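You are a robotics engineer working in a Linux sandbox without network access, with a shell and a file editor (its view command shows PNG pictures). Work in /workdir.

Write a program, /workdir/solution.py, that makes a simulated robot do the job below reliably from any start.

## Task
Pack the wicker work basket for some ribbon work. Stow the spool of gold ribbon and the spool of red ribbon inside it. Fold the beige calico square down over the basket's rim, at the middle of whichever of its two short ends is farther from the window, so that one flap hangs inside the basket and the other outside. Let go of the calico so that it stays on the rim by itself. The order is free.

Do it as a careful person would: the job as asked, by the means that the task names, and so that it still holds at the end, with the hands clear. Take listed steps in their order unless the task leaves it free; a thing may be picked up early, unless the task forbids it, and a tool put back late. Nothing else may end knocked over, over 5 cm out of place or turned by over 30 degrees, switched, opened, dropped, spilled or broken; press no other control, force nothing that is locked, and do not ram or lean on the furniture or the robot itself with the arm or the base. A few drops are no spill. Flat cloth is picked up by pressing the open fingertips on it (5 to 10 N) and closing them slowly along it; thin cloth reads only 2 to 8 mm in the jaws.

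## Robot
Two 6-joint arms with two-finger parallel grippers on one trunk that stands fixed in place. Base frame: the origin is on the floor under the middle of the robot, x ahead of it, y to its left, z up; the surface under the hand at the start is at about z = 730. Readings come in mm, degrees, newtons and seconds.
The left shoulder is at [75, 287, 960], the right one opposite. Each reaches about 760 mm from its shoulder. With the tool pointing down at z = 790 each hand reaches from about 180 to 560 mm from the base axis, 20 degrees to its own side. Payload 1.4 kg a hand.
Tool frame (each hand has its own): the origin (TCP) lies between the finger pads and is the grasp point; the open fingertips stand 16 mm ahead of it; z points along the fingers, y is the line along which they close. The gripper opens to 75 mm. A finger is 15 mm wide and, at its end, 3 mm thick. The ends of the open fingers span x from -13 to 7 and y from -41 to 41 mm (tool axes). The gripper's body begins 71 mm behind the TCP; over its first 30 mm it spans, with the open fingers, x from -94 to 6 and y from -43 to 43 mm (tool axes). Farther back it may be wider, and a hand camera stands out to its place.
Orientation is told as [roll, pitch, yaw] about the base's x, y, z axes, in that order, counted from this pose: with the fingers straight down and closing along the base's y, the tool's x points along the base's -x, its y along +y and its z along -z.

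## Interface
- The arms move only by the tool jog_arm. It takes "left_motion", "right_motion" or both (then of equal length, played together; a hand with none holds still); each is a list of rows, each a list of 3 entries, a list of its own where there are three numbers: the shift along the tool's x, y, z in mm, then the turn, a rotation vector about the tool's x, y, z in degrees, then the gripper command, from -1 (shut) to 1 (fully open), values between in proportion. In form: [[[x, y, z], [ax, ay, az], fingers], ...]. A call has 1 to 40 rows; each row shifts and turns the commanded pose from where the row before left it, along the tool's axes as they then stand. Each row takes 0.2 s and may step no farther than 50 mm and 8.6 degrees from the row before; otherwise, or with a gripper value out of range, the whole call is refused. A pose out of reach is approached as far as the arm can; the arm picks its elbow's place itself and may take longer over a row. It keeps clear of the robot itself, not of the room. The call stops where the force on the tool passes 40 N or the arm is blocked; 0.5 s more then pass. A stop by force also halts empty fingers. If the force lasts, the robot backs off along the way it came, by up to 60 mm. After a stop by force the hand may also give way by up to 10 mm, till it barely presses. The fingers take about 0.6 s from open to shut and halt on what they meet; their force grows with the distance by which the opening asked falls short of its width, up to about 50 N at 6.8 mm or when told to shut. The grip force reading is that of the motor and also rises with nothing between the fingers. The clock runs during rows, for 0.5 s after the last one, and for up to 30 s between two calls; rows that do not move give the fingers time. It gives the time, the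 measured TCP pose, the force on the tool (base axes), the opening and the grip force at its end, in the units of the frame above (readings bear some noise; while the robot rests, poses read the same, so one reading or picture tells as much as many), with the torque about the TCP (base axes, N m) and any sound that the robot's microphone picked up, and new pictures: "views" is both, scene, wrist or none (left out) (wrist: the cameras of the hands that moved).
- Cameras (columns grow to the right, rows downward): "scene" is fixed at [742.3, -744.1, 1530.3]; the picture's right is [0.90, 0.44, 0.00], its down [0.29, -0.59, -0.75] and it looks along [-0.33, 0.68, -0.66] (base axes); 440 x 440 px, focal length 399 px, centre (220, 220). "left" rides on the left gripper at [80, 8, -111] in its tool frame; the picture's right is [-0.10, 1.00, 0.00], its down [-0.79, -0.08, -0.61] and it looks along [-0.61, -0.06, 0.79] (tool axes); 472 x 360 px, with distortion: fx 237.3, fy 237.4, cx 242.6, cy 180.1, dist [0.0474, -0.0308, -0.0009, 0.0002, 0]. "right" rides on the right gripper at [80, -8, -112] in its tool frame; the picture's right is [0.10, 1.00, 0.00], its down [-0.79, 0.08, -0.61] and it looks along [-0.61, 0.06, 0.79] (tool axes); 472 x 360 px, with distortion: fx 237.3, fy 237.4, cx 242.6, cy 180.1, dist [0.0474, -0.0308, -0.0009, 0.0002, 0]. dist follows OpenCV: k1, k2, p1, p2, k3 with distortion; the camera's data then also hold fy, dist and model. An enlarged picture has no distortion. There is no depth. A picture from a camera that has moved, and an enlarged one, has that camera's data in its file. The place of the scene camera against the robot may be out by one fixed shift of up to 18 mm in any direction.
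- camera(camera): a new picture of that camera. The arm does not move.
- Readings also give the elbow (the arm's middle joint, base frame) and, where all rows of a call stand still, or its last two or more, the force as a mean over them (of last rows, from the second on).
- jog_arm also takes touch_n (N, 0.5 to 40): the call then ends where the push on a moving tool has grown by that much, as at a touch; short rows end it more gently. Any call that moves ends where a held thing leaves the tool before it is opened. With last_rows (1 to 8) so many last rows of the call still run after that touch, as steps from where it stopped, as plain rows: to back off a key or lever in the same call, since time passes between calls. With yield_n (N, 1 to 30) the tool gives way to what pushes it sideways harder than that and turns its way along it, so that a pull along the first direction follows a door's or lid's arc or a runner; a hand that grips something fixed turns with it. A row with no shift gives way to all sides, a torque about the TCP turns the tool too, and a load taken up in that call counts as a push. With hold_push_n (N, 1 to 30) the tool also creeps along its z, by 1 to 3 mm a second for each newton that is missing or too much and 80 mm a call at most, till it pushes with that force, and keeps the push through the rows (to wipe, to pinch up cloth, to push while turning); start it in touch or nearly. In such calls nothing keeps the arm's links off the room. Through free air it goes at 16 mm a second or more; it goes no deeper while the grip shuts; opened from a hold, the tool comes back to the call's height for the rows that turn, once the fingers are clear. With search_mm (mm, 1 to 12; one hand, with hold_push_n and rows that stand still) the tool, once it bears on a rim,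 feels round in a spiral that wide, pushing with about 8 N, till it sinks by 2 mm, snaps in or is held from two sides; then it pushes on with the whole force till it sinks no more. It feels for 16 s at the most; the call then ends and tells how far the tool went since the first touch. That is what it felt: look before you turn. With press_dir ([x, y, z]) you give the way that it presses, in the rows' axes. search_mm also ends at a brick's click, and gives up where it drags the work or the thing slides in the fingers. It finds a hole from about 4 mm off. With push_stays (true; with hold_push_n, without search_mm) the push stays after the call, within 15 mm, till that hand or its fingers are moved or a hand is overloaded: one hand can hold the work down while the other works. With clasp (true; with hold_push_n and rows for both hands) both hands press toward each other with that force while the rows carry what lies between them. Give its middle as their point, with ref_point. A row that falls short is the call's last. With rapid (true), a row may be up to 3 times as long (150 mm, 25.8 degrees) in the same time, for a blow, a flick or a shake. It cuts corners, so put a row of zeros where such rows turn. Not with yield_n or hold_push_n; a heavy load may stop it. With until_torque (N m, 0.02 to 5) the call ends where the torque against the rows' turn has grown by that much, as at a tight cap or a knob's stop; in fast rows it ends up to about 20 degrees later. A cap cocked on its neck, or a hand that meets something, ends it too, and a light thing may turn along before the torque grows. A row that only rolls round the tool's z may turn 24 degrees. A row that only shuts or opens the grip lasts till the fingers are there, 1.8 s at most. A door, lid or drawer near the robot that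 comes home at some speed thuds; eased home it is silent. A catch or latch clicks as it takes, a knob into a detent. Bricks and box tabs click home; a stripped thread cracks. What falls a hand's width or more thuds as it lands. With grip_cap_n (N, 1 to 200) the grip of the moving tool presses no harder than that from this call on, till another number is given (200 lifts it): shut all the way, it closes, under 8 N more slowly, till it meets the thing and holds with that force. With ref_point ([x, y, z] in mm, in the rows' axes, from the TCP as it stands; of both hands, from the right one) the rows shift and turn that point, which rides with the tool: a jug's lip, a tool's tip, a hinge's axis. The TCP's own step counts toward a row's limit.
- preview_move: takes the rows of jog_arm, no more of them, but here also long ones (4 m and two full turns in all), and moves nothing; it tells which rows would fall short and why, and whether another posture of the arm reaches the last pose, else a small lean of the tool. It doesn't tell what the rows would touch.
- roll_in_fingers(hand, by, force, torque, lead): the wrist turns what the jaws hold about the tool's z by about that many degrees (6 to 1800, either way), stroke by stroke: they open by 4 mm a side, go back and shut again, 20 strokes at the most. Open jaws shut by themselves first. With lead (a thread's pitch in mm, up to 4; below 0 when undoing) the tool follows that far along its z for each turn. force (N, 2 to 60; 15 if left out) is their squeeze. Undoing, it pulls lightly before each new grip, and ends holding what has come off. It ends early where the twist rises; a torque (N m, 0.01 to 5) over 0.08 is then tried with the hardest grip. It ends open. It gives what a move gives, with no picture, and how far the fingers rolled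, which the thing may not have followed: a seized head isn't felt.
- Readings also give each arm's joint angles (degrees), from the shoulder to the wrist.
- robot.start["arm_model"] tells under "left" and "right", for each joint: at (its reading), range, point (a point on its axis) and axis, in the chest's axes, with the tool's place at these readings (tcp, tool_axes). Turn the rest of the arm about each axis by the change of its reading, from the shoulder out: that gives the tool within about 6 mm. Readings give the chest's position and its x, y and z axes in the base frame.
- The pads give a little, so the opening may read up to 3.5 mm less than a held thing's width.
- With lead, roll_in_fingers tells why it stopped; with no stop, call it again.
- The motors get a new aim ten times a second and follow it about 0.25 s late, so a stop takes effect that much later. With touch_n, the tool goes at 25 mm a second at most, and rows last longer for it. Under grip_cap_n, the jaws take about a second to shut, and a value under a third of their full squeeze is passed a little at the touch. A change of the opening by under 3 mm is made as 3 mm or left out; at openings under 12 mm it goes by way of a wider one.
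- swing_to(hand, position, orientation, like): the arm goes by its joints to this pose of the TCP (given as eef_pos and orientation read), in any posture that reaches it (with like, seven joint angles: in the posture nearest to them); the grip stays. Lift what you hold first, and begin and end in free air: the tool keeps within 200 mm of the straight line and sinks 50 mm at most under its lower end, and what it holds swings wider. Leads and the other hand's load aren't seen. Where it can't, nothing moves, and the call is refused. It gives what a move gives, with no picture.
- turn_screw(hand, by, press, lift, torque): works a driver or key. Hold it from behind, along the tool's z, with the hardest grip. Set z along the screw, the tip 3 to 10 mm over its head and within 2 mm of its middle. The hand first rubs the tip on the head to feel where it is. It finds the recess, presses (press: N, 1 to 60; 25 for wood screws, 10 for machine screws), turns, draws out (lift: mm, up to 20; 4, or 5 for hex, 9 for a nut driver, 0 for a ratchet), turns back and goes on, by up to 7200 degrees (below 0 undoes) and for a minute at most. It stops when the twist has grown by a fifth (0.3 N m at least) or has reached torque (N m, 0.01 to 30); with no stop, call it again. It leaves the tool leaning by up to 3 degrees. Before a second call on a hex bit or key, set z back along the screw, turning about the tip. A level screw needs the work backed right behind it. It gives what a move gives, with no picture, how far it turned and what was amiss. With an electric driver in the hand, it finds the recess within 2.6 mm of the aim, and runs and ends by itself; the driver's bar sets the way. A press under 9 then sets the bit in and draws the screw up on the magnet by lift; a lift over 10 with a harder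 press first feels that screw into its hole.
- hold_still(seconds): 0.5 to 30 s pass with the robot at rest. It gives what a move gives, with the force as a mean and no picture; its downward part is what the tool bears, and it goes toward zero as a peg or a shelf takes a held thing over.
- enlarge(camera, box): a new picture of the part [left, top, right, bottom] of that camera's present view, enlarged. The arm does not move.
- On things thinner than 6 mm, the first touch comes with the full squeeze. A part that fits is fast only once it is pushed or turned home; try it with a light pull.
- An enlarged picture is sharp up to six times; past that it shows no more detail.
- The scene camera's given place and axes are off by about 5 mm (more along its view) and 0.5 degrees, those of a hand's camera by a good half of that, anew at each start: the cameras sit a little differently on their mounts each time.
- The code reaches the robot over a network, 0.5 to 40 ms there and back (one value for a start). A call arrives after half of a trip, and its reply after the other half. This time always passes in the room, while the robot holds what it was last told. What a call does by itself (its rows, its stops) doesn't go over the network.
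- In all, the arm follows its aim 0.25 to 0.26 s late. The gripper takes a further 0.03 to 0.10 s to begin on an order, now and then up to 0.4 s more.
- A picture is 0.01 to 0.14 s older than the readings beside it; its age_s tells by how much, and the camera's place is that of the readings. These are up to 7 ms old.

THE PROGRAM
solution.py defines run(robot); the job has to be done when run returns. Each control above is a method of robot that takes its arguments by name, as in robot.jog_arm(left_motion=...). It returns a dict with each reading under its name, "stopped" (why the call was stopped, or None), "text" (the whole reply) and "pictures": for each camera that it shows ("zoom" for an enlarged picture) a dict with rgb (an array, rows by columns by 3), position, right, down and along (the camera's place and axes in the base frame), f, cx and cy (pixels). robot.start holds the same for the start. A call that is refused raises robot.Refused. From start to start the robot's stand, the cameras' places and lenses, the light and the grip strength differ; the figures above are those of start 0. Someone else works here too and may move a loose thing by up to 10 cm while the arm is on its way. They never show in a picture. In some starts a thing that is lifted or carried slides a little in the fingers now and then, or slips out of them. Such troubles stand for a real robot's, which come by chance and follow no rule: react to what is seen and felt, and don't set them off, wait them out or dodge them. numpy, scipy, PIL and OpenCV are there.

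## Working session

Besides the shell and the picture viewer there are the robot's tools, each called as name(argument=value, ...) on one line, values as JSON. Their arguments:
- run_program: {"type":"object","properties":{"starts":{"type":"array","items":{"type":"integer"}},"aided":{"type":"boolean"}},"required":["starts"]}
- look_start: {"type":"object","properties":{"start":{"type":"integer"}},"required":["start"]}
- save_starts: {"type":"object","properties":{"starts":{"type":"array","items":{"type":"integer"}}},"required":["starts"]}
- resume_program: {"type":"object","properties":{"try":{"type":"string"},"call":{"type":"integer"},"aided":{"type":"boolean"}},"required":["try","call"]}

Start 0 reads:
time: 0.0
left_eef_pos: [256.2, 93.5, 1010.4]
left_orientation: [0.8, 0.3, -0.3]
left_wrist_force: [0.2, -0.4, -0.2]
left_ft_torque: [-0.01, 0.01, -0.02]
left_gripper_width: 75.0
left_gripper_force: 0.1
left_joint angles: [40.9, 10.8, 0.0, 85.9, 84.0, 90.4, 40.6]
left_elbow: [112.0, 254.8, 1219.3]
right_eef_pos: [260.3, -469.3, 1009.9]
right_orientation: [-0.8, 0.0, -0.2]
right_wrist_force: [0.6, 0.2, 0.6]
right_ft_torque: [-0.01, -0.01, 0.03]
right_gripper_width: 75.0
right_gripper_force: 0.0
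right_joint angles: [-34.3, 5.4, 0.0, 92.1, 82.1, 90.7, -34.1]
right_elbow: [97.1, -325.0, 1222.9]
chest position: [0.1, -0.2, 959.9]
chest axes: [[1.0, -0.0002, 0.0], [0.0002, 1.0, 0.0], [0.0, 0.0, 1.0]]
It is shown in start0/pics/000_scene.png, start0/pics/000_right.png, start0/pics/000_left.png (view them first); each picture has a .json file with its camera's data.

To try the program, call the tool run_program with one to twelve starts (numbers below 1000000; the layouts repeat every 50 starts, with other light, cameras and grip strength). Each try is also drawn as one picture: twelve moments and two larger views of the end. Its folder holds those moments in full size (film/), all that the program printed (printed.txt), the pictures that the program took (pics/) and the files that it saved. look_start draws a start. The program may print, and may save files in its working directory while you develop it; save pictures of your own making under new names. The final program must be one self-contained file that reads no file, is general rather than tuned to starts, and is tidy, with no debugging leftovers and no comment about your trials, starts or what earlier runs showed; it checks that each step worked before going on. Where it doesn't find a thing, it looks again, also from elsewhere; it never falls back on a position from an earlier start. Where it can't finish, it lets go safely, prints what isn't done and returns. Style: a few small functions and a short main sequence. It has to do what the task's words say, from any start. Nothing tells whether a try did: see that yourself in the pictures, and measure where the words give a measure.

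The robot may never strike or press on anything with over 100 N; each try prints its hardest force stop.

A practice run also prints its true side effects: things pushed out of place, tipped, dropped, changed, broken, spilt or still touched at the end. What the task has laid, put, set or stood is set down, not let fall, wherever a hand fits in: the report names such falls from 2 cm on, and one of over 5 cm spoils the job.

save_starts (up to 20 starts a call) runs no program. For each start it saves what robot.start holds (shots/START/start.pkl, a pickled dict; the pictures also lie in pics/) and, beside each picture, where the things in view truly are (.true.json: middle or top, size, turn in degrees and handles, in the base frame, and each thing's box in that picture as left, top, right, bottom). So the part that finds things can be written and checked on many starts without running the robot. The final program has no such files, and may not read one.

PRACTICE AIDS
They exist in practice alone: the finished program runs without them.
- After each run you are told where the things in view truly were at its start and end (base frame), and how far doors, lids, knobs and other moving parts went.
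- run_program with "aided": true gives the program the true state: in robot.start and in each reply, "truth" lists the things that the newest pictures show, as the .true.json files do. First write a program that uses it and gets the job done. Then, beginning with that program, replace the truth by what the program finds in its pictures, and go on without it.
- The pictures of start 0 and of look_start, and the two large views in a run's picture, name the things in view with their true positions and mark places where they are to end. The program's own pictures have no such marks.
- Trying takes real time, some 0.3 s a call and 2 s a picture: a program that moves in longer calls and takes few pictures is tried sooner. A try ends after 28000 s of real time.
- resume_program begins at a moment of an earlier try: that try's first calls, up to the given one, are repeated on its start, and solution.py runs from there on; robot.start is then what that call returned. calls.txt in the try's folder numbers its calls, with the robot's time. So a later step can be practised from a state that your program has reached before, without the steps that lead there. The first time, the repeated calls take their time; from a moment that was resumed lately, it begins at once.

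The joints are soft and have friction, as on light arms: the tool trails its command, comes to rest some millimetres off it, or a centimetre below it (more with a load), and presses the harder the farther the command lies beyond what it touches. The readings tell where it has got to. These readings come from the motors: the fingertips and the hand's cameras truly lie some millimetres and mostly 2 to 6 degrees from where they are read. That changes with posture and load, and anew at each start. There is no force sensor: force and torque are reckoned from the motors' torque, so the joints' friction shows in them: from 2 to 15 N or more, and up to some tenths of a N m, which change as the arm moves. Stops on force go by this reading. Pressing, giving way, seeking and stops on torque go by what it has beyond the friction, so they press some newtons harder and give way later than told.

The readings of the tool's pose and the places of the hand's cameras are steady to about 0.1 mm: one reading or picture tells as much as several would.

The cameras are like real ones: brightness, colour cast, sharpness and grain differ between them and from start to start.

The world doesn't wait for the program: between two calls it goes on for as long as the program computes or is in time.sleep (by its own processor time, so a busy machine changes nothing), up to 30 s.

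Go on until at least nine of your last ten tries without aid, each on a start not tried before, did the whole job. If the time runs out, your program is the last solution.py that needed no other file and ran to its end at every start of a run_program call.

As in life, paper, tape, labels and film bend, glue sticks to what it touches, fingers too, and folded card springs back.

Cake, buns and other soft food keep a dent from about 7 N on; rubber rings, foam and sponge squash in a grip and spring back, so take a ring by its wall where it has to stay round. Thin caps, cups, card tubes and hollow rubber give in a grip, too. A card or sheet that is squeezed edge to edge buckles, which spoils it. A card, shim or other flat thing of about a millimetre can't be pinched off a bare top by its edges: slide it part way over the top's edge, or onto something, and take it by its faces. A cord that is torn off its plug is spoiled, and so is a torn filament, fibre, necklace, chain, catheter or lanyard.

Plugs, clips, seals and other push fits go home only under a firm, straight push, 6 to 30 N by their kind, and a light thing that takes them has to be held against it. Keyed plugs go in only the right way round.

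```bash
cd /workdir; ls -laR . | head -50; cat start0/pics/*.json; nproc; free -g; python3 -c "import cv2, scipy, numpy; print(cv2.__version__, scipy.__version__, numpy.__version__)"; pip list 2>/dev/null
```

```text
.:
total 16
drwxr-xr-x  4 agent agent 4096 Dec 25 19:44 .
drwxr-xr-x 22 root  root  4096 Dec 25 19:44 ..
drwxr-xr-x  2 agent agent 4096 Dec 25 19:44 pics
drwxr-xr-x  3 agent agent 4096 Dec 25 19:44 start0

./pics:
total 8
drwxr-xr-x 2 agent agent 4096 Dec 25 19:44 .
drwxr-xr-x 4 agent agent 4096 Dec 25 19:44 ..

./start0:
total 12
drwxr-xr-x 3 agent agent 4096 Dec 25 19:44 .
drwxr-xr-x 4 agent agent 4096 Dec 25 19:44 ..
drwxr-xr-x 2 agent agent 4096 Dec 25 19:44 pics

./start0/pics:
total 860
drwxr-xr-x 2 agent agent   4096 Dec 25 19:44 .
drwxr-xr-x 3 agent agent   4096 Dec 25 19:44 ..
-rw-r--r-- 1 agent agent    276 Jan  1  1970 000_left.json
-rw-r--r-- 1 agent agent 245868 Jan  1  1970 000_left.png
-rw-r--r-- 1 agent agent    277 Jan  1  1970 000_right.json
-rw-r--r-- 1 agent agent 263353 Jan  1  1970 000_right.png
-rw-r--r-- 1 agent agent    195 Jan  1  1970 000_scene.json
-rw-r--r-- 1 agent agent 342244 Jan  1  1970 000_scene.png
{"position": [177.0, 100.2, 1122.4], "right": [0.1011, 0.9948, 0.0136], "down": [0.7884, -0.0885, 0.6087], "along": [0.6068, -0.0508, -0.7933], "f": 237.3, "cx": 242.6, "cy": 180.1, "fy": 237.4, "dist": [0.0474, -0.0308, -0.0009, 0.0002, 0], "model": "radial", "age_s": 0.026}{"position": [181.1, -475.6, 1121.3], "right": [-0.0955, 0.9954, -0.0127], "down": [0.7869, 0.0833, 0.6115], "along": [0.6098, 0.0484, -0.7912], "f": 237.3, "cx": 242.6, "cy": 180.1, "fy": 237.4, "dist": [0.0474, -0.0308, -0.0009, 0.0002, 0], "model": "radial", "age_s": 0.046}{"position": [742.3, -744.1, 1530.3], "right": [0.899, 0.4379, 0.0], "down": [0.2891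, -0.5935, -0.7511], "along": [-0.3289, 0.6753, -0.6602], "f": 399.1, "cx": 220.0, "cy": 220.0, "age_s": 0.036}2
               total        used        free      shared  buff/cache   available
Mem:               3           0           3           0           0           3
Swap:              0           0           0
4.12.0 1.16.1 2.3.5
```

View /workdir/start0/pics/000_scene.png

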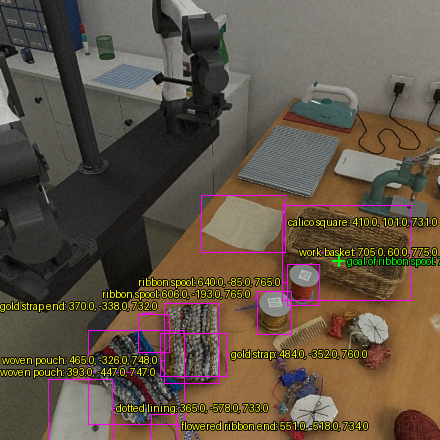

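View /workdir/start0/pics/000_right.png

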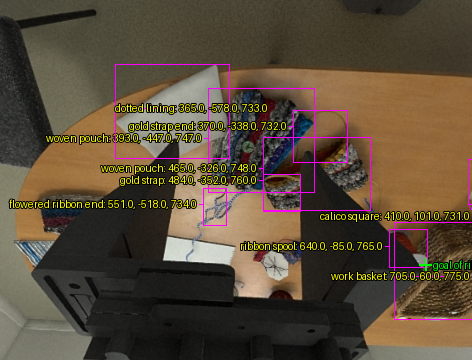

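View /workdir/start0/pics/000_left.png

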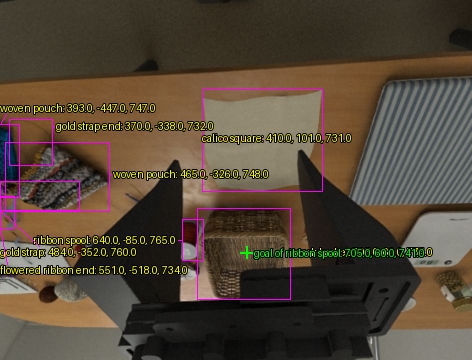

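save_starts(starts=[0,1,2,3,4,5,6,7,8,9,10,11,12,13,14,15,16,17,18,19])

```text
shots/0: start.pkl, pics/000_scene.true.json, pics/000_right.true.json, pics/000_left.true.json
shots/1: start.pkl, pics/000_scene.true.json, pics/000_right.true.json, pics/000_left.true.json
shots/2: start.pkl, pics/000_scene.true.json, pics/000_right.true.json, pics/000_left.true.json
shots/3: start.pkl, pics/000_scene.true.json, pics/000_right.true.json, pics/000_left.true.json
shots/4: start.pkl, pics/000_scene.true.json, pics/000_right.true.json, pics/000_left.true.json
shots/5: start.pkl, pics/000_scene.true.json, pics/000_right.true.json, pics/000_left.true.json
shots/6: start.pkl, pics/000_scene.true.json, pics/000_right.true.json, pics/000_left.true.json
shots/7: start.pkl, pics/000_scene.true.json, pics/000_right.true.json, pics/000_left.true.json
shots/8: start.pkl, pics/000_scene.true.json, pics/000_right.true.json, pics/000_left.true.json
shots/9: start.pkl, pics/000_scene.true.json, pics/000_right.true.json, pics/000_left.true.json
shots/10: start.pkl, pics/000_scene.true.json, pics/000_right.true.json, pics/000_left.true.json
shots/11: start.pkl, pics/000_scene.true.json, pics/000_right.true.json, pics/000_left.true.json
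shots/12: start.pkl, pics/000_scene.true.json, pics/000_right.true.json, pics/000_left.true.json
shots/13: start.pkl, pics/000_scene.true.json, pics/000_right.true.json, pics/000_left.true.json
shots/14: start.pkl, pics/000_scene.true.json, pics/000_right.true.json, pics/000_left.true.json
shots/15: start.pkl, pics/000_scene.true.json, pics/000_right.true.json, pics/000_left.true.json
shots/16: start.pkl, pics/000_scene.true.json, pics/000_right.true.json, pics/000_left.true.json
shots/17: start.pkl, pics/000_scene.true.json, pics/000_right.true.json, pics/000_left.true.json
shots/18: start.pkl, pics/000_scene.true.json, pics/000_right.true.json, pics/000_left.true.json
shots/19: start.pkl, pics/000_scene.true.json, pics/000_right.true.json, pics/000_left.true.json
```

look_start(start=1)

```text
time: 0.0
left_eef_pos: [294.6, 156.6, 1011.6]
left_orientation: [-0.2, -0.2, -0.2]
left_wrist_force: [0.0, -0.3, 0.8]
left_ft_torque: [-0.02, 0.0, 0.03]
left_gripper_width: 74.9
left_gripper_force: 0.2
left_joint angles: [27.2, 9.1, 0.0, 87.5, 83.1, 89.9, 27.1]
left_elbow: [115.1, 272.1, 1221.0]
right_eef_pos: [273.1, -447.3, 1008.9]
right_orientation: [-0.6, 0.1, -0.2]
right_wrist_force: [0.0, 0.1, -0.1]
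right_ft_torque: [-0.01, 0.03, -0.04]
right_gripper_width: 74.9
right_gripper_force: 0.2
right_joint angles: [-29.5, 5.3, 0.0, 92.4, 82.0, 90.6, -29.3]
right_elbow: [99.0, -322.1, 1223.0]
chest position: [-0.2, -0.1, 960.1]
chest axes: [[1.0, -0.0002, 0.0], [0.0002, 1.0, 0.0], [0.0, 0.0, 1.0]]
pictures: runs/002_start1/pics/000_scene.png, runs/002_start1/pics/000_right.png, runs/002_start1/pics/000_left.png
```

```bash
cd /workdir; cat shots/0/pics/000_scene.true.json; echo; python3 -c "
import pickle
s=pickle.load(open('shots/0/start.pkl','rb'))
for k,v in s.items():
    if k=='pictures':
        for c,p in v.items(): print(c,{kk:(vv.shape if kk=='rgb' else vv) for kk,vv in p.items()})
    else: print(k,repr(v))
"
```

```text
{"time_s": 0.0, "things": [{"name": "ribbon spool", "centre": [606.0, -193.0, 765.0], "size": [69.0, 69.0, 70.0], "yaw": 32.0, "tilt": 0, "foot_top_z": [730.0, 800.0], "box": [257, 291, 291, 334]}, {"name": "work basket", "centre": [705.0, 60.0, 775.0], "size": [300.0, 200.0, 90.0], "yaw": 0.0, "tilt": 0, "foot_top_z": [730.0, 820.0], "box": [282, 205, 411, 300]}, {"name": "ribbon spool", "centre": [640.0, -85.0, 765.0], "size": [69.0, 69.0, 70.0], "yaw": -90.0, "tilt": 0, "foot_top_z": [730.0, 800.0], "box": [287, 264, 319, 305]}, {"name": "calico square", "centre": [410.0, 101.0, 731.0], "corners": [[503.0, 8.0, 733.0], [501.0, 201.0, 732.0], [304.0, 201.0, 731.0], [306.0, 7.0, 732.0]], "top_z": 734.0, "own_corners": [[304.0, 201.0, 731.0], [306.0, 7.0, 732.0], [503.0, 8.0, 733.0], [501.0, 201.0, 732.0]], "lies_open": 1.0, "box": [201, 195, 285, 252]}, {"name": "woven pouch", "centre": [393.0, -447.0, 747.0], "corners": [[497.0, -425.0, 738.0], [349.0, -354.0, 739.0], [310.0, -481.0, 748.0], [450.0, -526.0, 748.0]], "top_z": 771.0, "box": [88,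 330, 184, 424]}, {"name": "dotted lining", "centre": [365.0, -578.0, 733.0], "corners": [[453.0, -621.0, 736.0], [373.0, -489.0, 746.0], [267.0, -512.0, 733.0], [368.0, -690.0, 734.0]], "top_z": 747.0, "own_corners": [[267.0, -512.0, 733.0], [368.0, -690.0, 734.0], [453.0, -621.0, 736.0], [373.0, -489.0, 746.0]], "lies_open": 1.0, "box": [48, 379, 112, 440]}, {"name": "gold strap end", "centre": [370.0, -338.0, 732.0], "corners": [[443.0, -372.0, 731.0], [369.0, -289.0, 733.0], [330.0, -328.0, 731.0], [379.0, -368.0, 731.0]], "top_z": 749.0, "box": [138, 314, 169, 352]}, {"name": "gold strap", "centre": [484.0, -352.0, 760.0], "corners": [[562.0, -355.0, 733.0], [512.0, -311.0, 756.0], [437.0, -381.0, 774.0], [455.0, -422.0, 762.0]], "top_z": 775.0, "box": [160, 333, 227, 376]}, {"name": "woven pouch", "centre": [465.0, -326.0, 748.0], "corners": [[550.0, -372.0, 739.0], [474.0, -224.0, 740.0], [380.0, -294.0, 749.0], [466.0, -420.0, 753.0]], "top_z": 773.0, "box": [164, 303, 219, 383]}, {"name": "flowered ribbon end", "centre": [551.0, -518.0, 734.0], "corners": [[624.0, -553.0, 731.0], [475.0, -499.0, 748.0], [475.0, -499.0, 748.0], [624.0, -553.0, 731.0]], "top_z": 748.0, "box": [151, 414, 177, 440]}]}
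stopped None
text 'time: 0.0\nleft_eef_pos: [256.2, 93.5, 1010.4]\nleft_orientation: [0.8, 0.3, -0.3]\nleft_wrist_force: [0.2, -0.4, -0.2]\nleft_ft_torque: [-0.01, 0.01, -0.02]\nleft_gripper_width: 75.0\nleft_gripper_force: 0.1\nleft_joint angles: [40.9, 10.8, 0.0, 85.9, 84.0, 90.4, 40.6]\nleft_elbow: [112.0, 254.8, 1219.3]\nright_eef_pos: [260.3, -469.3, 1009.9]\nright_orientation: [-0.8, 0.0, -0.2]\nright_wrist_force: [0.6, 0.2, 0.6]\nright_ft_torque: [-0.01, -0.01, 0.03]\nright_gripper_width: 75.0\nright_gripper_force: 0.0\nright_joint angles: [-34.3, 5.4, 0.0, 92.1, 82.1, 90.7, -34.1]\nright_elbow: [97.1, -325.0, 1222.9]\nchest position: [0.1, -0.2, 959.9]\nchest axes: [[1.0, -0.0002, 0.0], [0.0002, 1.0, 0.0], [0.0, 0.0, 1.0]]'
time 0.0
left_eef_pos [256.2, 93.5, 1010.4]
left_orientation [0.8, 0.3, -0.3]
left_wrist_force [0.2, -0.4, -0.2]
left_ft_torque [-0.01, 0.01, -0.02]
left_gripper_width 75.0
left_gripper_force 0.1
left_joint angles [40.9, 10.8, 0.0, 85.9, 84.0, 90.4, 40.6]
left_elbow [112.0, 254.8, 1219.3]
right_eef_pos [260.3, -469.3, 1009.9]
right_orientation [-0.8, 0.0, -0.2]
right_wrist_force [0.6, 0.2, 0.6]
right_ft_torque [-0.01, -0.01, 0.03]
right_gripper_width 75.0
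right_gripper_force 0.0
right_joint angles [-34.3, 5.4, 0.0, 92.1, 82.1, 90.7, -34.1]
right_elbow [97.1, -325.0, 1222.9]
chest position [0.1, -0.2, 959.9]
chest axes [[1.0, -0.0002, 0.0], [0.0002, 1.0, 0.0], [0.0, 0.0, 1.0]]
scene {'position': array([ 742.3, -744.1, 1530.3]), 'right': array([0.899 , 0.4379, 0.    ]), 'down': array([ 0.2891, -0.5935, -0.7511]), 'along': array([-0.3289,  0.6753, -0.6602]), 'f': 399.1, 'cx': 220.0, 'cy': 220.0, 'age_s': 0.036, 'rgb': (440, 440, 3)}
right {'position': array([ 181.1, -475.6, 1121.3]), 'right': array([-0.0955,  0.9954, -0.0127]), 'down': array([0.7869, 0.0833, 0.6115]), 'along': array([ 0.6098,  0.0484, -0.7912]), 'f': 237.3, 'cx': 242.6, 'cy': 180.1, 'fy': 237.4, 'dist': array([ 0.0474, -0.0308, -0.0009,  0.0002,  0.    ]), 'model': 'radial', 'age_s': 0.046, 'rgb': (360, 472, 3)}
left {'position': array([ 177. ,  100.2, 1122.4]), 'right': array([0.1011, 0.9948, 0.0136]), 'down': array([ 0.7884, -0.0885,  0.6087]), 'along': array([ 0.6068, -0.0508, -0.7933]), 'f': 237.3, 'cx': 242.6, 'cy': 180.1, 'fy': 237.4, 'dist': array([ 0.0474, -0.0308, -0.0009,  0.0002,  0.    ]), 'model': 'radial', 'age_s': 0.026, 'rgb': (360, 472, 3)}
arm_model {'left': {'at': [40.9, 10.78, 0.0, 85.89, 84.04, 90.42, 40.6], 'range': [[-148.0, 173.0], [-88.0, 118.0], [0.0, 0.0], [2.0, 175.0], [-88.0, 88.0], [2.0, 178.0], [-118.0, 118.0]], 'point': [[60.0, 300.0, -40.9], [75.1, 286.9, 0.0], [75.1, 286.9, 0.0], [112.4, 254.5, 259.3], [301.7, 90.7, 290.5], [330.8, 65.4, 216.0], [300.8, 91.8, 181.2]], 'axis': [[0.0, 0.0, -1.0], [0.6547, 0.7559, 0.0], [0.0, 0.0, 0.0], [0.6547, 0.7559, 0.0], [0.6547, 0.7559, 0.0], [0.7558, -0.6546, -0.0123], [0.0045, -0.0136, 0.9999]], 'slides': [False, False, False, False, False, False, False], 'tcp': [256.2, 93.8, 50.4], 'tool_axes':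 [[-1.0, 0.0052, 0.0046], [0.0052, 0.9999, 0.0136], [-0.0045, 0.0136, -0.9999]]}, 'right': {'at': [-34.33, 5.43, 0.0, 92.09, 82.09, 90.66, -34.13], 'range': [[-148.0, 173.0], [-88.0, 118.0], [0.0, 0.0], [2.0, 175.0], [-88.0, 88.0], [2.0, 178.0], [-118.0, 118.0]], 'point': [[60.0, -300.0, -40.9], [76.5, -311.3, 0.0], [76.5, -311.3, 0.0], [97.2, -325.4, 262.8], [304.2, -466.8, 290.2], [337.3, -489.3, 216.5], [304.6, -467.5, 180.9]], 'axis': [[0.0, 0.0, 1.0], [0.564, 0.8258, 0.0], [0.0, 0.0, 0.0], [0.564, 0.8258, 0.0], [0.564, 0.8258, 0.0], [-0.8258, 0.5639, -0.0069], [-0.0008, -0.0133, -0.9999]], 'slides': [False, False, False, False, False, False, False], 'tcp': [260.5, -469.1, 50.0], 'tool_axes': [[-1.0, 0.0035, 0.0008], [0.0035, 0.9999, -0.0133], [-0.0008, -0.0133, -0.9999]]}}
```

```bash
cd /workdir; mkdir -p view; cat > mont.py <<'E'
import sys, cv2, numpy as np
def mont(files, out, cols=4, scale=1.0, labels=None):
    ims=[cv2.imread(f) if isinstance(f,str) else f for f in files]
    h=max(i.shape[0] for i in ims); w=max(i.shape[1] for i in ims)
    rows=(len(ims)+cols-1)//cols
    M=np.zeros((rows*h,cols*w,3),np.uint8)
    for k,i in enumerate(ims):
        i=i.copy()
        if labels: cv2.putText(i,str(labels[k]),(4,16),0,0.55,(0,255,255),2)
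        M[k//cols*h:k//cols*h+i.shape[0],k%cols*w:k%cols*w+i.shape[1]]=i
    if scale!=1: M=cv2.resize(M,None,fx=scale,fy=scale,interpolation=cv2.INTER_AREA if scale<1 else cv2.INTER_CUBIC)
    cv2.imwrite(out,M)
if __name__=='__main__':
    mont(sys.argv[4:],sys.argv[1],int(sys.argv[2]),float(sys.argv[3]),labels=[f.split('/')[-1][:-4] for f in sys.argv[4:]])
E
python3 -c "
from mont import *
mont([f'shots/{i}/pics/000_scene.png' for i in range(12)],'view/a.png',4,1,list(range(12)))
mont([f'shots/{i}/pics/000_scene.png' for i in range(12,20)],'view/b.png',4,1,list(range(12,20)))
"
```

```text
(no output)
```

View /workdir/view/a.png

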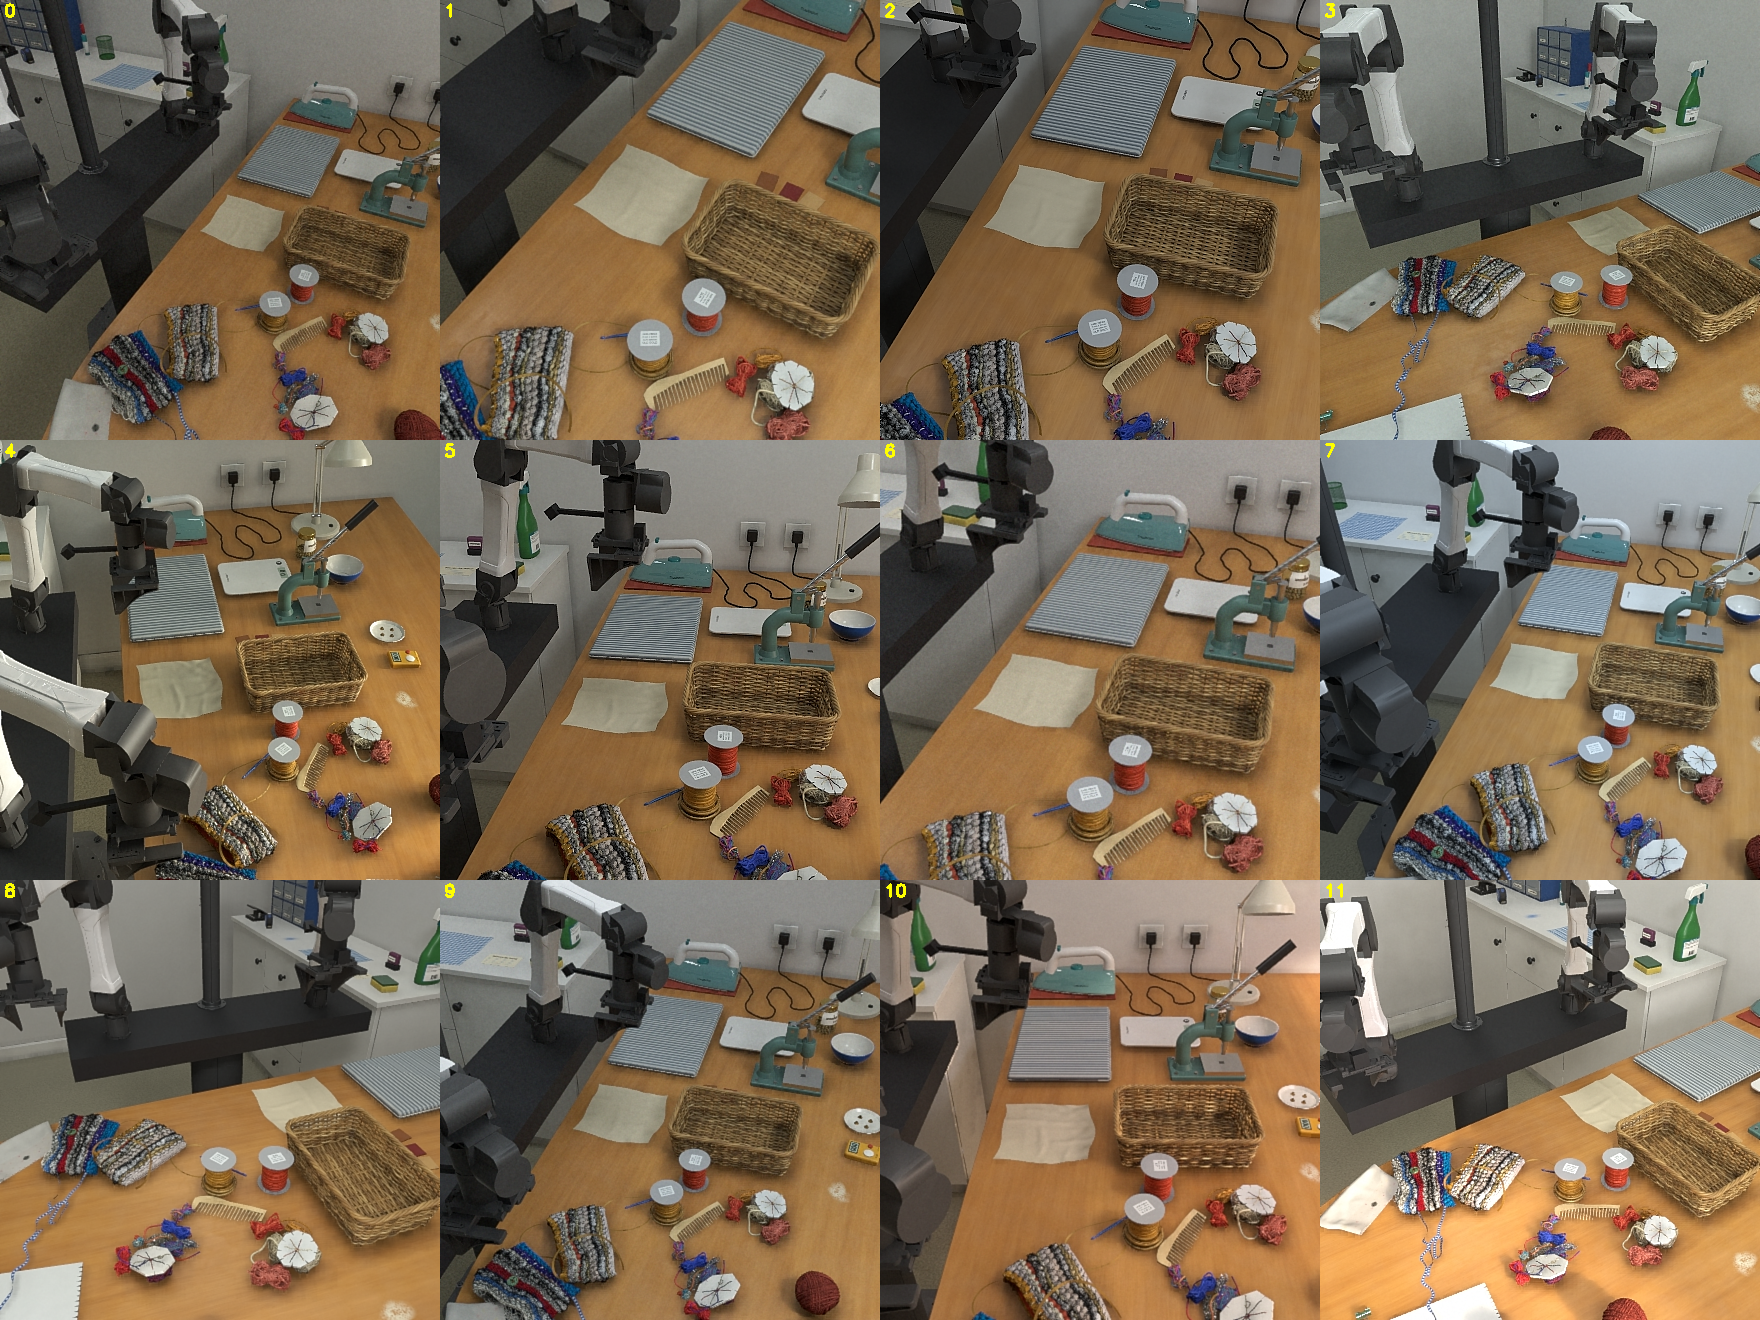

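save_starts(starts=[20,21,22,23,24,25,26,27,28,29,30,31,32,33,34,35,36,37,38,39])

```text
shots/20: start.pkl, pics/000_scene.true.json, pics/000_right.true.json, pics/000_left.true.json
shots/21: start.pkl, pics/000_scene.true.json, pics/000_right.true.json, pics/000_left.true.json
shots/22: start.pkl, pics/000_scene.true.json, pics/000_right.true.json, pics/000_left.true.json
shots/23: start.pkl, pics/000_scene.true.json, pics/000_right.true.json, pics/000_left.true.json
shots/24: start.pkl, pics/000_scene.true.json, pics/000_right.true.json, pics/000_left.true.json
shots/25: start.pkl, pics/000_scene.true.json, pics/000_right.true.json, pics/000_left.true.json
shots/26: start.pkl, pics/000_scene.true.json, pics/000_right.true.json, pics/000_left.true.json
shots/27: start.pkl, pics/000_scene.true.json, pics/000_right.true.json, pics/000_left.true.json
shots/28: start.pkl, pics/000_scene.true.json, pics/000_right.true.json, pics/000_left.true.json
shots/29: start.pkl, pics/000_scene.true.json, pics/000_right.true.json, pics/000_left.true.json
shots/30: start.pkl, pics/000_scene.true.json, pics/000_right.true.json, pics/000_left.true.json
shots/31: start.pkl, pics/000_scene.true.json, pics/000_right.true.json, pics/000_left.true.json
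shots/32: start.pkl, pics/000_scene.true.json, pics/000_right.true.json, pics/000_left.true.json
shots/33: start.pkl, pics/000_scene.true.json, pics/000_right.true.json, pics/000_left.true.json
shots/34: start.pkl, pics/000_scene.true.json, pics/000_right.true.json, pics/000_left.true.json
shots/35: start.pkl, pics/000_scene.true.json, pics/000_right.true.json, pics/000_left.true.json
shots/36: start.pkl, pics/000_scene.true.json, pics/000_right.true.json, pics/000_left.true.json
shots/37: start.pkl, pics/000_scene.true.json, pics/000_right.true.json, pics/000_left.true.json
shots/38: start.pkl, pics/000_scene.true.json, pics/000_right.true.json, pics/000_left.true.json
shots/39: start.pkl, pics/000_scene.true.json, pics/000_right.true.json, pics/000_left.true.json
```

save_starts(starts=[40,41,42,43,44,45,46,47,48,49,50,51,52,53,54,55,56,57,58,59])

```text
shots/40: start.pkl, pics/000_scene.true.json, pics/000_right.true.json, pics/000_left.true.json
shots/41: start.pkl, pics/000_scene.true.json, pics/000_right.true.json, pics/000_left.true.json
shots/42: start.pkl, pics/000_scene.true.json, pics/000_right.true.json, pics/000_left.true.json
shots/43: start.pkl, pics/000_scene.true.json, pics/000_right.true.json, pics/000_left.true.json
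shots/44: start.pkl, pics/000_scene.true.json, pics/000_right.true.json, pics/000_left.true.json
shots/45: start.pkl, pics/000_scene.true.json, pics/000_right.true.json, pics/000_left.true.json
shots/46: start.pkl, pics/000_scene.true.json, pics/000_right.true.json, pics/000_left.true.json
shots/47: start.pkl, pics/000_scene.true.json, pics/000_right.true.json, pics/000_left.true.json
shots/48: start.pkl, pics/000_scene.true.json, pics/000_right.true.json, pics/000_left.true.json
shots/49: start.pkl, pics/000_scene.true.json, pics/000_right.true.json, pics/000_left.true.json
shots/50: start.pkl, pics/000_scene.true.json, pics/000_right.true.json, pics/000_left.true.json
shots/51: start.pkl, pics/000_scene.true.json, pics/000_right.true.json, pics/000_left.true.json
shots/52: start.pkl, pics/000_scene.true.json, pics/000_right.true.json, pics/000_left.true.json
shots/53: start.pkl, pics/000_scene.true.json, pics/000_right.true.json, pics/000_left.true.json
shots/54: start.pkl, pics/000_scene.true.json, pics/000_right.true.json, pics/000_left.true.json
shots/55: start.pkl, pics/000_scene.true.json, pics/000_right.true.json, pics/000_left.true.json
shots/56: start.pkl, pics/000_scene.true.json, pics/000_right.true.json, pics/000_left.true.json
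shots/57: start.pkl, pics/000_scene.true.json, pics/000_right.true.json, pics/000_left.true.json
shots/58: start.pkl, pics/000_scene.true.json, pics/000_right.true.json, pics/000_left.true.json
shots/59: start.pkl, pics/000_scene.true.json, pics/000_right.true.json, pics/000_left.true.json
```

```bash
cd /workdir; cat > tab.py <<'E'
import json,pickle,glob,os,numpy as np
for i in sorted(int(d) for d in os.listdir('shots')):
    s=pickle.load(open(f'shots/{i}/start.pkl','rb'))
    T={}
    for c in ('scene','left','right'):
        for t in json.load(open(f'shots/{i}/pics/000_{c}.true.json'))['things']:
            T[(t['name'],tuple(t['centre']))]=t
    o=f'{i:2d} '
    for t in sorted(T.values(),key=lambda t:(t['name'],t['centre'][1])):
        if t['name'] in('ribbon spool','work basket'): o+=f"{t['name'][:4]} {[int(v) for v in t['centre']]} y{t['yaw']:.0f} "
        if t['name']=='calico square':
            c=np.array(t['own_corners']);d=c[3]-c[0]
            o+=f"cal {[int(v) for v in t['centre']]} y{np.degrees(np.arctan2(d[1],d[0])):.0f} "
    p=s['pictures']['scene']
    print(o,'cam',p['position'].round(),p['f'],p['rgb'].shape[:2], 'L',np.round(s['left_eef_pos']),'R',np.round(s['right_eef_pos']), s['chest position'][2])
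E
python3 tab.py
```

```text
 0 cal [410, 101, 731] y0 ribb [606, -193, 765] y32 ribb [640, -85, 765] y-90 work [705, 60, 775] y0  cam [ 742. -744. 1530.] 399.1 (440, 440) L [ 256.   94. 1010.] R [ 260. -469. 1010.] 959.9
 1 cal [360, 151, 731] y0 ribb [556, -143, 765] y32 ribb [590, -35, 765] y-90 work [655, 110, 775] y0  cam [ 800. -492. 1637.] 604.4 (440, 440) L [ 295.  157. 1012.] R [ 273. -447. 1009.] 960.1
 2 cal [360, 101, 731] y0 ribb [556, -193, 765] y32 ribb [590, -85, 765] y-90 work [655, 60, 775] y0  cam [ 692. -675. 1600.] 590.3 (440, 440) L [ 259.   85. 1011.] R [ 260. -469. 1009.] 960.2
 3 cal [310, 201, 731] y0 ribb [506, -93, 765] y32 ribb [540, 15, 765] y-90 work [605, 160, 775] y0  cam [1047. -465. 1354.] 399.6 (440, 440) L [ 294.  160. 1012.] R [ 287. -423. 1008.] 960.1
 4 cal [410, 151, 731] y0 ribb [606, -143, 765] y32 ribb [640, -35, 765] y-90 work [705, 110, 775] y0  cam [ 339. -951. 1812.] 604.4 (440, 440) L [ 286.  169. 1011.] R [ 272. -448. 1011.] 959.9
 5 cal [360, 201, 731] y0 ribb [556, -93, 765] y32 ribb [590, 15, 765] y-90 work [655, 160, 775] y0  cam [ 592. -801. 1394.] 557.9 (440, 440) L [ 324.  228. 1012.] R [ 286. -427. 1008.] 959.9
 6 cal [410, 101, 731] y0 ribb [606, -193, 765] y32 ribb [640, -85, 765] y-90 work [705, 60, 775] y0  cam [ 788. -778. 1476.] 599.1 (440, 440) L [ 306.  136. 1013.] R [ 260. -468. 1009.] 959.8
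 7 cal [360, 151, 731] y0 ribb [556, -143, 765] y32 ribb [590, -35, 765] y-90 work [655, 110, 775] y0  cam [ 603. -757. 1502.] 453.0 (440, 440) L [ 305.  139. 1012.] R [ 277. -448. 1010.] 960.0
 8 cal [360, 101, 731] y0 ribb [556, -193, 765] y32 ribb [590, -85, 765] y-90 work [655, 60, 775] y0  cam [1155. -411. 1388.] 440.7 (440, 440) L [ 298.  152. 1011.] R [ 260. -469. 1008.] 960.1
 9 cal [310, 201, 731] y0 ribb [506, -93, 765] y32 ribb [540, 15, 765] y-90 work [605, 160, 775] y0  cam [ 729. -926. 1741.] 604.4 (440, 440) L [ 295.  157. 1012.] R [ 288. -424. 1010.] 960.1
10 cal [410, 151, 731] y0 ribb [606, -143, 765] y32 ribb [640, -35, 765] y-90 work [705, 110, 775] y0  cam [ 519. -782. 1491.] 538.5 (440, 440) L [ 294.  160. 1010.] R [ 273. -448. 1008.] 959.8
11 cal [360, 201, 731] y0 ribb [556, -93, 765] y32 ribb [590, 15, 765] y-90 work [655, 160, 775] y0  cam [1235. -675. 1655.] 562.3 (440, 440) L [ 284.  179. 1011.] R [ 286. -428. 1010.] 960.0
12 cal [410, 101, 731] y0 ribb [606, -193, 765] y32 ribb [640, -85, 765] y-90 work [705, 60, 775] y0  cam [ 624.  529. 1460.] 385.0 (440, 440) L [ 258.   90. 1011.] R [ 258. -464. 1010.] 960.0
13 cal [360, 151, 731] y0 ribb [556, -143, 765] y32 ribb [590, -35, 765] y-90 work [655, 110, 775] y0  cam [ 245. -606. 1621.] 517.0 (440, 440) L [ 301.  148. 1012.] R [ 276. -450. 1010.] 960.0
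14 cal [360, 101, 731] y0 ribb [556, -193, 765] y32 ribb [590, -85, 765] y-90 work [655, 60, 775] y0  cam [ 345. -659. 1642.] 517.4 (440, 440) L [ 300.  145. 1012.] R [ 260. -469. 1008.] 959.9
15 cal [310, 201, 731] y0 ribb [506, -93, 765] y32 ribb [540, 15, 765] y-90 work [605, 160, 775] y0  cam [ 268. -578. 1626.] 519.2 (440, 440) L [ 294.  161. 1012.] R [ 289. -423. 1008.] 960.0
16 cal [410, 151, 731] y0 ribb [606, -143, 765] y32 ribb [640, -35, 765] y-90 work [705, 110, 775] y0  cam [1240.    6. 1379.] 547.4 (440, 440) L [ 302.  145. 1012.] R [ 272. -448. 1010.] 960.0
17 cal [360, 201, 731] y0 ribb [556, -93, 765] y32 ribb [590, 15, 765] y-90 work [655, 160, 775] y0  cam [ 903. -756. 1845.] 572.4 (440, 440) L [ 295.  153. 1012.] R [ 286. -428. 1010.] 960.1
18 cal [410, 101, 731] y0 ribb [606, -193, 765] y32 ribb [640, -85, 765] y-90 work [705, 60, 775] y0  cam [ 846. -661. 1557.] 604.4 (440, 440) L [ 299.  145. 1012.] R [ 257. -465. 1010.] 959.9
19 cal [360, 151, 731] y0 ribb [556, -143, 765] y32 ribb [590, -35, 765] y-90 work [655, 110, 775] y0  cam [ 798. -672. 1504.] 604.4 (440, 440) L [ 285.  174. 1011.] R [ 276. -450. 1010.] 959.8
20 cal [360, 101, 731] y0 ribb [556, -193, 765] y32 ribb [590, -85, 765] y-90 work [655, 60, 775] y0  cam [ 786. -724. 1507.] 412.6 (440, 440) L [ 303.  139. 1011.] R [ 260. -469. 1009.] 960.1
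21 cal [310, 201, 731] y0 ribb [506, -93, 765] y32 ribb [540, 15, 765] y-90 work [605, 160, 775] y0  cam [ 955.  310. 1466.] 544.3 (440, 440) L [ 285.  173. 1011.] R [ 288. -424. 1009.] 960.0
22 cal [410, 151, 731] y0 ribb [606, -143, 765] y32 ribb [640, -35, 765] y-90 work [705, 110, 775] y0  cam [ 970.  437. 1411.] 555.2 (440, 440) L [ 306.  132. 1012.] R [ 274. -452. 1010.] 960.1
23 cal [360, 201, 731] y0 ribb [556, -93, 765] y32 ribb [590, 15, 765] y-90 work [655, 160, 775] y0  cam [ 922.  362. 1506.] 561.7 (440, 440) L [ 292.  163. 1011.] R [ 286. -428. 1010.] 960.2
24 cal [410, 101, 731] y0 ribb [606, -193, 765] y32 ribb [640, -85, 765] y-90 work [705, 60, 775] y0  cam [ 631. -712. 1589.] 552.3 (440, 440) L [ 257.   90. 1011.] R [ 258. -465. 1010.] 959.9
25 cal [360, 151, 731] y0 ribb [556, -143, 765] y32 ribb [590, -35, 765] y-90 work [655, 110, 775] y0  cam [ 810.  426. 1508.] 475.2 (440, 440) L [ 304.  137. 1013.] R [ 273. -448. 1008.] 960.0
26 cal [360, 101, 731] y0 ribb [556, -193, 765] y32 ribb [590, -85, 765] y-90 work [655, 60, 775] y0  cam [ 310. -724. 1576.] 519.1 (440, 440) L [ 298.  148. 1012.] R [ 260. -468. 1009.] 959.8
27 cal [310, 201, 731] y0 ribb [506, -93, 765] y32 ribb [540, 15, 765] y-90 work [605, 160, 775] y0  cam [ 453. -650. 1577.] 534.2 (440, 440) L [ 317.  237. 1011.] R [ 287. -423. 1008.] 960.0
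28 cal [410, 151, 731] y0 ribb [606, -143, 765] y32 ribb [640, -35, 765] y-90 work [705, 110, 775] y0  cam [ 567. -683. 1594.] 540.4 (440, 440) L [ 297.  154. 1012.] R [ 273. -449. 1008.] 960.0
29 cal [360, 201, 731] y0 ribb [556, -93, 765] y32 ribb [590, 15, 765] y-90 work [655, 160, 775] y0  cam [ 745. -586. 1573.] 594.4 (440, 440) L [ 317.  229. 1011.] R [ 285. -427. 1007.] 960.1
30 cal [360, 151, 731] y0 ribb [556, -143, 765] y32 ribb [590, -35, 765] y-90 work [655, 110, 775] y0  cam [ 838. -717. 1437.] 604.4 (440, 440) L [ 285.  173. 1011.] R [ 273. -448. 1008.] 959.9
31 cal [360, 101, 731] y0 ribb [556, -193, 765] y32 ribb [590, -85, 765] y-90 work [655, 60, 775] y0  cam [1046.  159. 1495.] 500.0 (440, 440) L [ 263.   77. 1011.] R [ 260. -469. 1010.] 960.2
32 cal [310, 201, 731] y0 ribb [506, -93, 765] y32 ribb [540, 15, 765] y-90 work [605, 160, 775] y0  cam [ 168. -546. 1616.] 422.6 (440, 440) L [ 291.  165. 1011.] R [ 289. -424. 1009.] 960.1
33 cal [410, 151, 731] y0 ribb [606, -143, 765] y32 ribb [640, -35, 765] y-90 work [705, 110, 775] y0  cam [ 549.  528. 1510.] 389.4 (440, 440) L [ 298.  150. 1012.] R [ 272. -449. 1010.] 960.0
34 cal [360, 201, 731] y0 ribb [556, -93, 765] y32 ribb [590, 15, 765] y-90 work [655, 160, 775] y0  cam [ 682. -778. 1393.] 572.5 (440, 440) L [ 295.  153. 1011.] R [ 288. -428. 1010.] 959.9
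35 cal [360, 151, 731] y0 ribb [556, -143, 765] y32 ribb [590, -35, 765] y-90 work [655, 110, 775] y0  cam [1068. -413. 1470.] 407.7 (440, 440) L [ 292.  160. 1011.] R [ 273. -447. 1008.] 960.3
36 cal [360, 101, 731] y0 ribb [556, -193, 765] y32 ribb [590, -85, 765] y-90 work [655, 60, 775] y0  cam [ 519. -725. 1593.] 542.3 (440, 440) L [ 259.   85. 1012.] R [ 261. -468. 1009.] 960.0
37 cal [310, 201, 731] y0 ribb [506, -93, 765] y32 ribb [540, 15, 765] y-90 work [605, 160, 775] y0  cam [1062. -898. 1540.] 604.4 (440, 440) L [ 308.  247. 1011.] R [ 289. -424. 1009.] 959.9
38 cal [410, 151, 731] y0 ribb [606, -143, 765] y32 ribb [640, -35, 765] y-90 work [705, 110, 775] y0  cam [ 661. -620. 1625.] 556.9 (440, 440) L [ 291.  162. 1011.] R [ 274. -451. 1009.] 959.9
39 cal [360, 201, 731] y0 ribb [556, -93, 765] y32 ribb [590, 15, 765] y-90 work [655, 160, 775] y0  cam [1011. -493. 1451.] 386.2 (440, 440) L [ 282.  183. 1012.] R [ 286. -427. 1008.] 960.0
40 cal [360, 101, 731] y0 ribb [556, -193, 765] y32 ribb [590, -85, 765] y-90 work [655, 60, 775] y0  cam [1140.  187. 1353.] 562.0 (440, 440) L [ 298.  145. 1011.] R [ 260. -469. 1009.] 960.0
41 cal [310, 201, 731] y0 ribb [506, -93, 765] y32 ribb [540, 15, 765] y-90 work [605, 160, 775] y0  cam [1018. -802. 1686.] 591.0 (440, 440) L [ 269.  199. 1034.] R [ 289. -424. 1008.] 959.9
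42 cal [410, 151, 731] y0 ribb [606, -143, 765] y32 ribb [640, -35, 765] y-90 work [705, 110, 775] y0  cam [ 844.  375. 1563.] 503.8 (440, 440) L [ 304.  138. 1012.] R [ 272. -448. 1009.] 960.0
43 cal [360, 201, 731] y0 ribb [556, -93, 765] y32 ribb [590, 15, 765] y-90 work [655, 160, 775] y0  cam [ 348. -564. 1640.] 517.4 (440, 440) L [ 315.  237. 1010.] R [ 287. -428. 1009.] 959.9
44 cal [310, 201, 731] y0 ribb [506, -93, 765] y32 ribb [540, 15, 765] y-90 work [605, 160, 775] y0  cam [ 464. -676. 1549.] 536.7 (440, 440) L [ 295.  157. 1012.] R [ 286. -422. 1008.] 959.9
45 cal [410, 151, 731] y0 ribb [606, -143, 765] y32 ribb [640, -35, 765] y-90 work [705, 110, 775] y0  cam [ 590. -788. 1485.] 550.3 (440, 440) L [ 305.  134. 1012.] R [ 274. -452. 1010.] 959.9
46 cal [360, 201, 731] y0 ribb [556, -93, 765] y32 ribb [590, 15, 765] y-90 work [655, 160, 775] y0  cam [ 816. -855. 1793.] 604.4 (440, 440) L [ 289.  167. 1012.] R [ 285. -427. 1009.] 960.2
47 cal [360, 201, 731] y0 ribb [556, -93, 765] y32 ribb [590, 15, 765] y-90 work [655, 160, 775] y0  cam [ 738.  488. 1513.] 444.0 (440, 440) L [ 286.  170. 1012.] R [ 286. -427. 1010.] 960.1
48 cal [360, 201, 731] y0 ribb [556, -93, 765] y32 ribb [590, 15, 765] y-90 work [655, 160, 775] y0  cam [1006. -586. 1359.] 386.7 (440, 440) L [ 296.  156. 1012.] R [ 284. -426. 1009.] 960.0
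49 cal [360, 201, 731] y0 ribb [556, -93, 765] y32 ribb [590, 15, 765] y-90 work [655, 160, 775] y0  cam [ 144. -516. 1608.] 403.7 (440, 440) L [ 313.  241. 1011.] R [ 287. -428. 1008.] 960.0
50 cal [410, 101, 731] y0 ribb [606, -193, 765] y32 ribb [640, -85, 765] y-90 work [705, 60, 775] y0  cam [ 909. -735. 1442.] 390.0 (440, 440) L [ 293.  155. 1011.] R [ 260. -468. 1010.] 959.8
51 cal [360, 151, 731] y0 ribb [556, -143, 765] y32 ribb [590, -35, 765] y-90 work [655, 110, 775] y0  cam [ 827. -592. 1557.] 604.4 (440, 440) L [ 290.  162. 1012.] R [ 273. -447. 1009.] 960.0
52 cal [360, 101, 731] y0 ribb [556, -193, 765] y32 ribb [590, -85, 765] y-90 work [655, 60, 775] y0  cam [1455. -225. 1639.] 604.4 (440, 440) L [ 300.  143. 1012.] R [ 260. -469. 1009.] 959.9
53 cal [310, 201, 731] y0 ribb [506, -93, 765] y32 ribb [540, 15, 765] y-90 work [605, 160, 775] y0  cam [1044. -470. 1356.] 399.3 (440, 440) L [ 300.  165. 1031.] R [ 288. -424. 1008.] 959.9
54 cal [410, 151, 731] y0 ribb [606, -143, 765] y32 ribb [640, -35, 765] y-90 work [705, 110, 775] y0  cam [ 882. -547. 1594.] 604.4 (440, 440) L [ 308.  131. 1011.] R [ 272. -449. 1011.] 959.9
55 cal [360, 201, 731] y0 ribb [556, -93, 765] y32 ribb [590, 15, 765] y-90 work [655, 160, 775] y0  cam [1199. -644. 1713.] 561.4 (440, 440) L [ 288.  172. 1011.] R [ 285. -427. 1008.] 960.1
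56 cal [410, 101, 731] y0 ribb [606, -193, 765] y32 ribb [640, -85, 765] y-90 work [705, 60, 775] y0  cam [ 516. -874. 1424.] 541.8 (440, 440) L [ 308.  130. 1013.] R [ 258. -465. 1008.] 959.9
57 cal [360, 151, 731] y0 ribb [556, -143, 765] y32 ribb [590, -35, 765] y-90 work [655, 110, 775] y0  cam [1176. -276. 1390.] 437.9 (440, 440) L [ 254.   99. 1012.] R [ 274. -447. 1010.] 959.9
58 cal [360, 101, 731] y0 ribb [556, -193, 765] y32 ribb [590, -85, 765] y-90 work [655, 60, 775] y0  cam [ 540. -665. 1637.] 543.1 (440, 440) L [ 306.  134. 1011.] R [ 260. -468. 1009.] 960.0
59 cal [310, 201, 731] y0 ribb [506, -93, 765] y32 ribb [540, 15, 765] y-90 work [605, 160, 775] y0  cam [ 633. -804. 1344.] 571.1 (440, 440) L [ 282.  176. 1011.] R [ 289. -425. 1009.] 960.0
```

```bash
cd /workdir; python3 -c "
from mont import *
L=[12,16,21,22,23,25,31,33,40,42,47,52]
mont([f'shots/{i}/pics/000_scene.png' for i in L],'view/a.png',4,1,L)
L=[13,14,15,26,32,43,49,57]
mont([f'shots/{i}/pics/000_scene.png' for i in L],'view/b.png',4,1,L)
L=[0,1,3,5,12,37]
mont([f'shots/{i}/pics/000_left.png' for i in L]+[f'shots/{i}/pics/000_right.png' for i in L],'view/c.png',3,1.2,L+L)
"
```

```text
(no output)
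```

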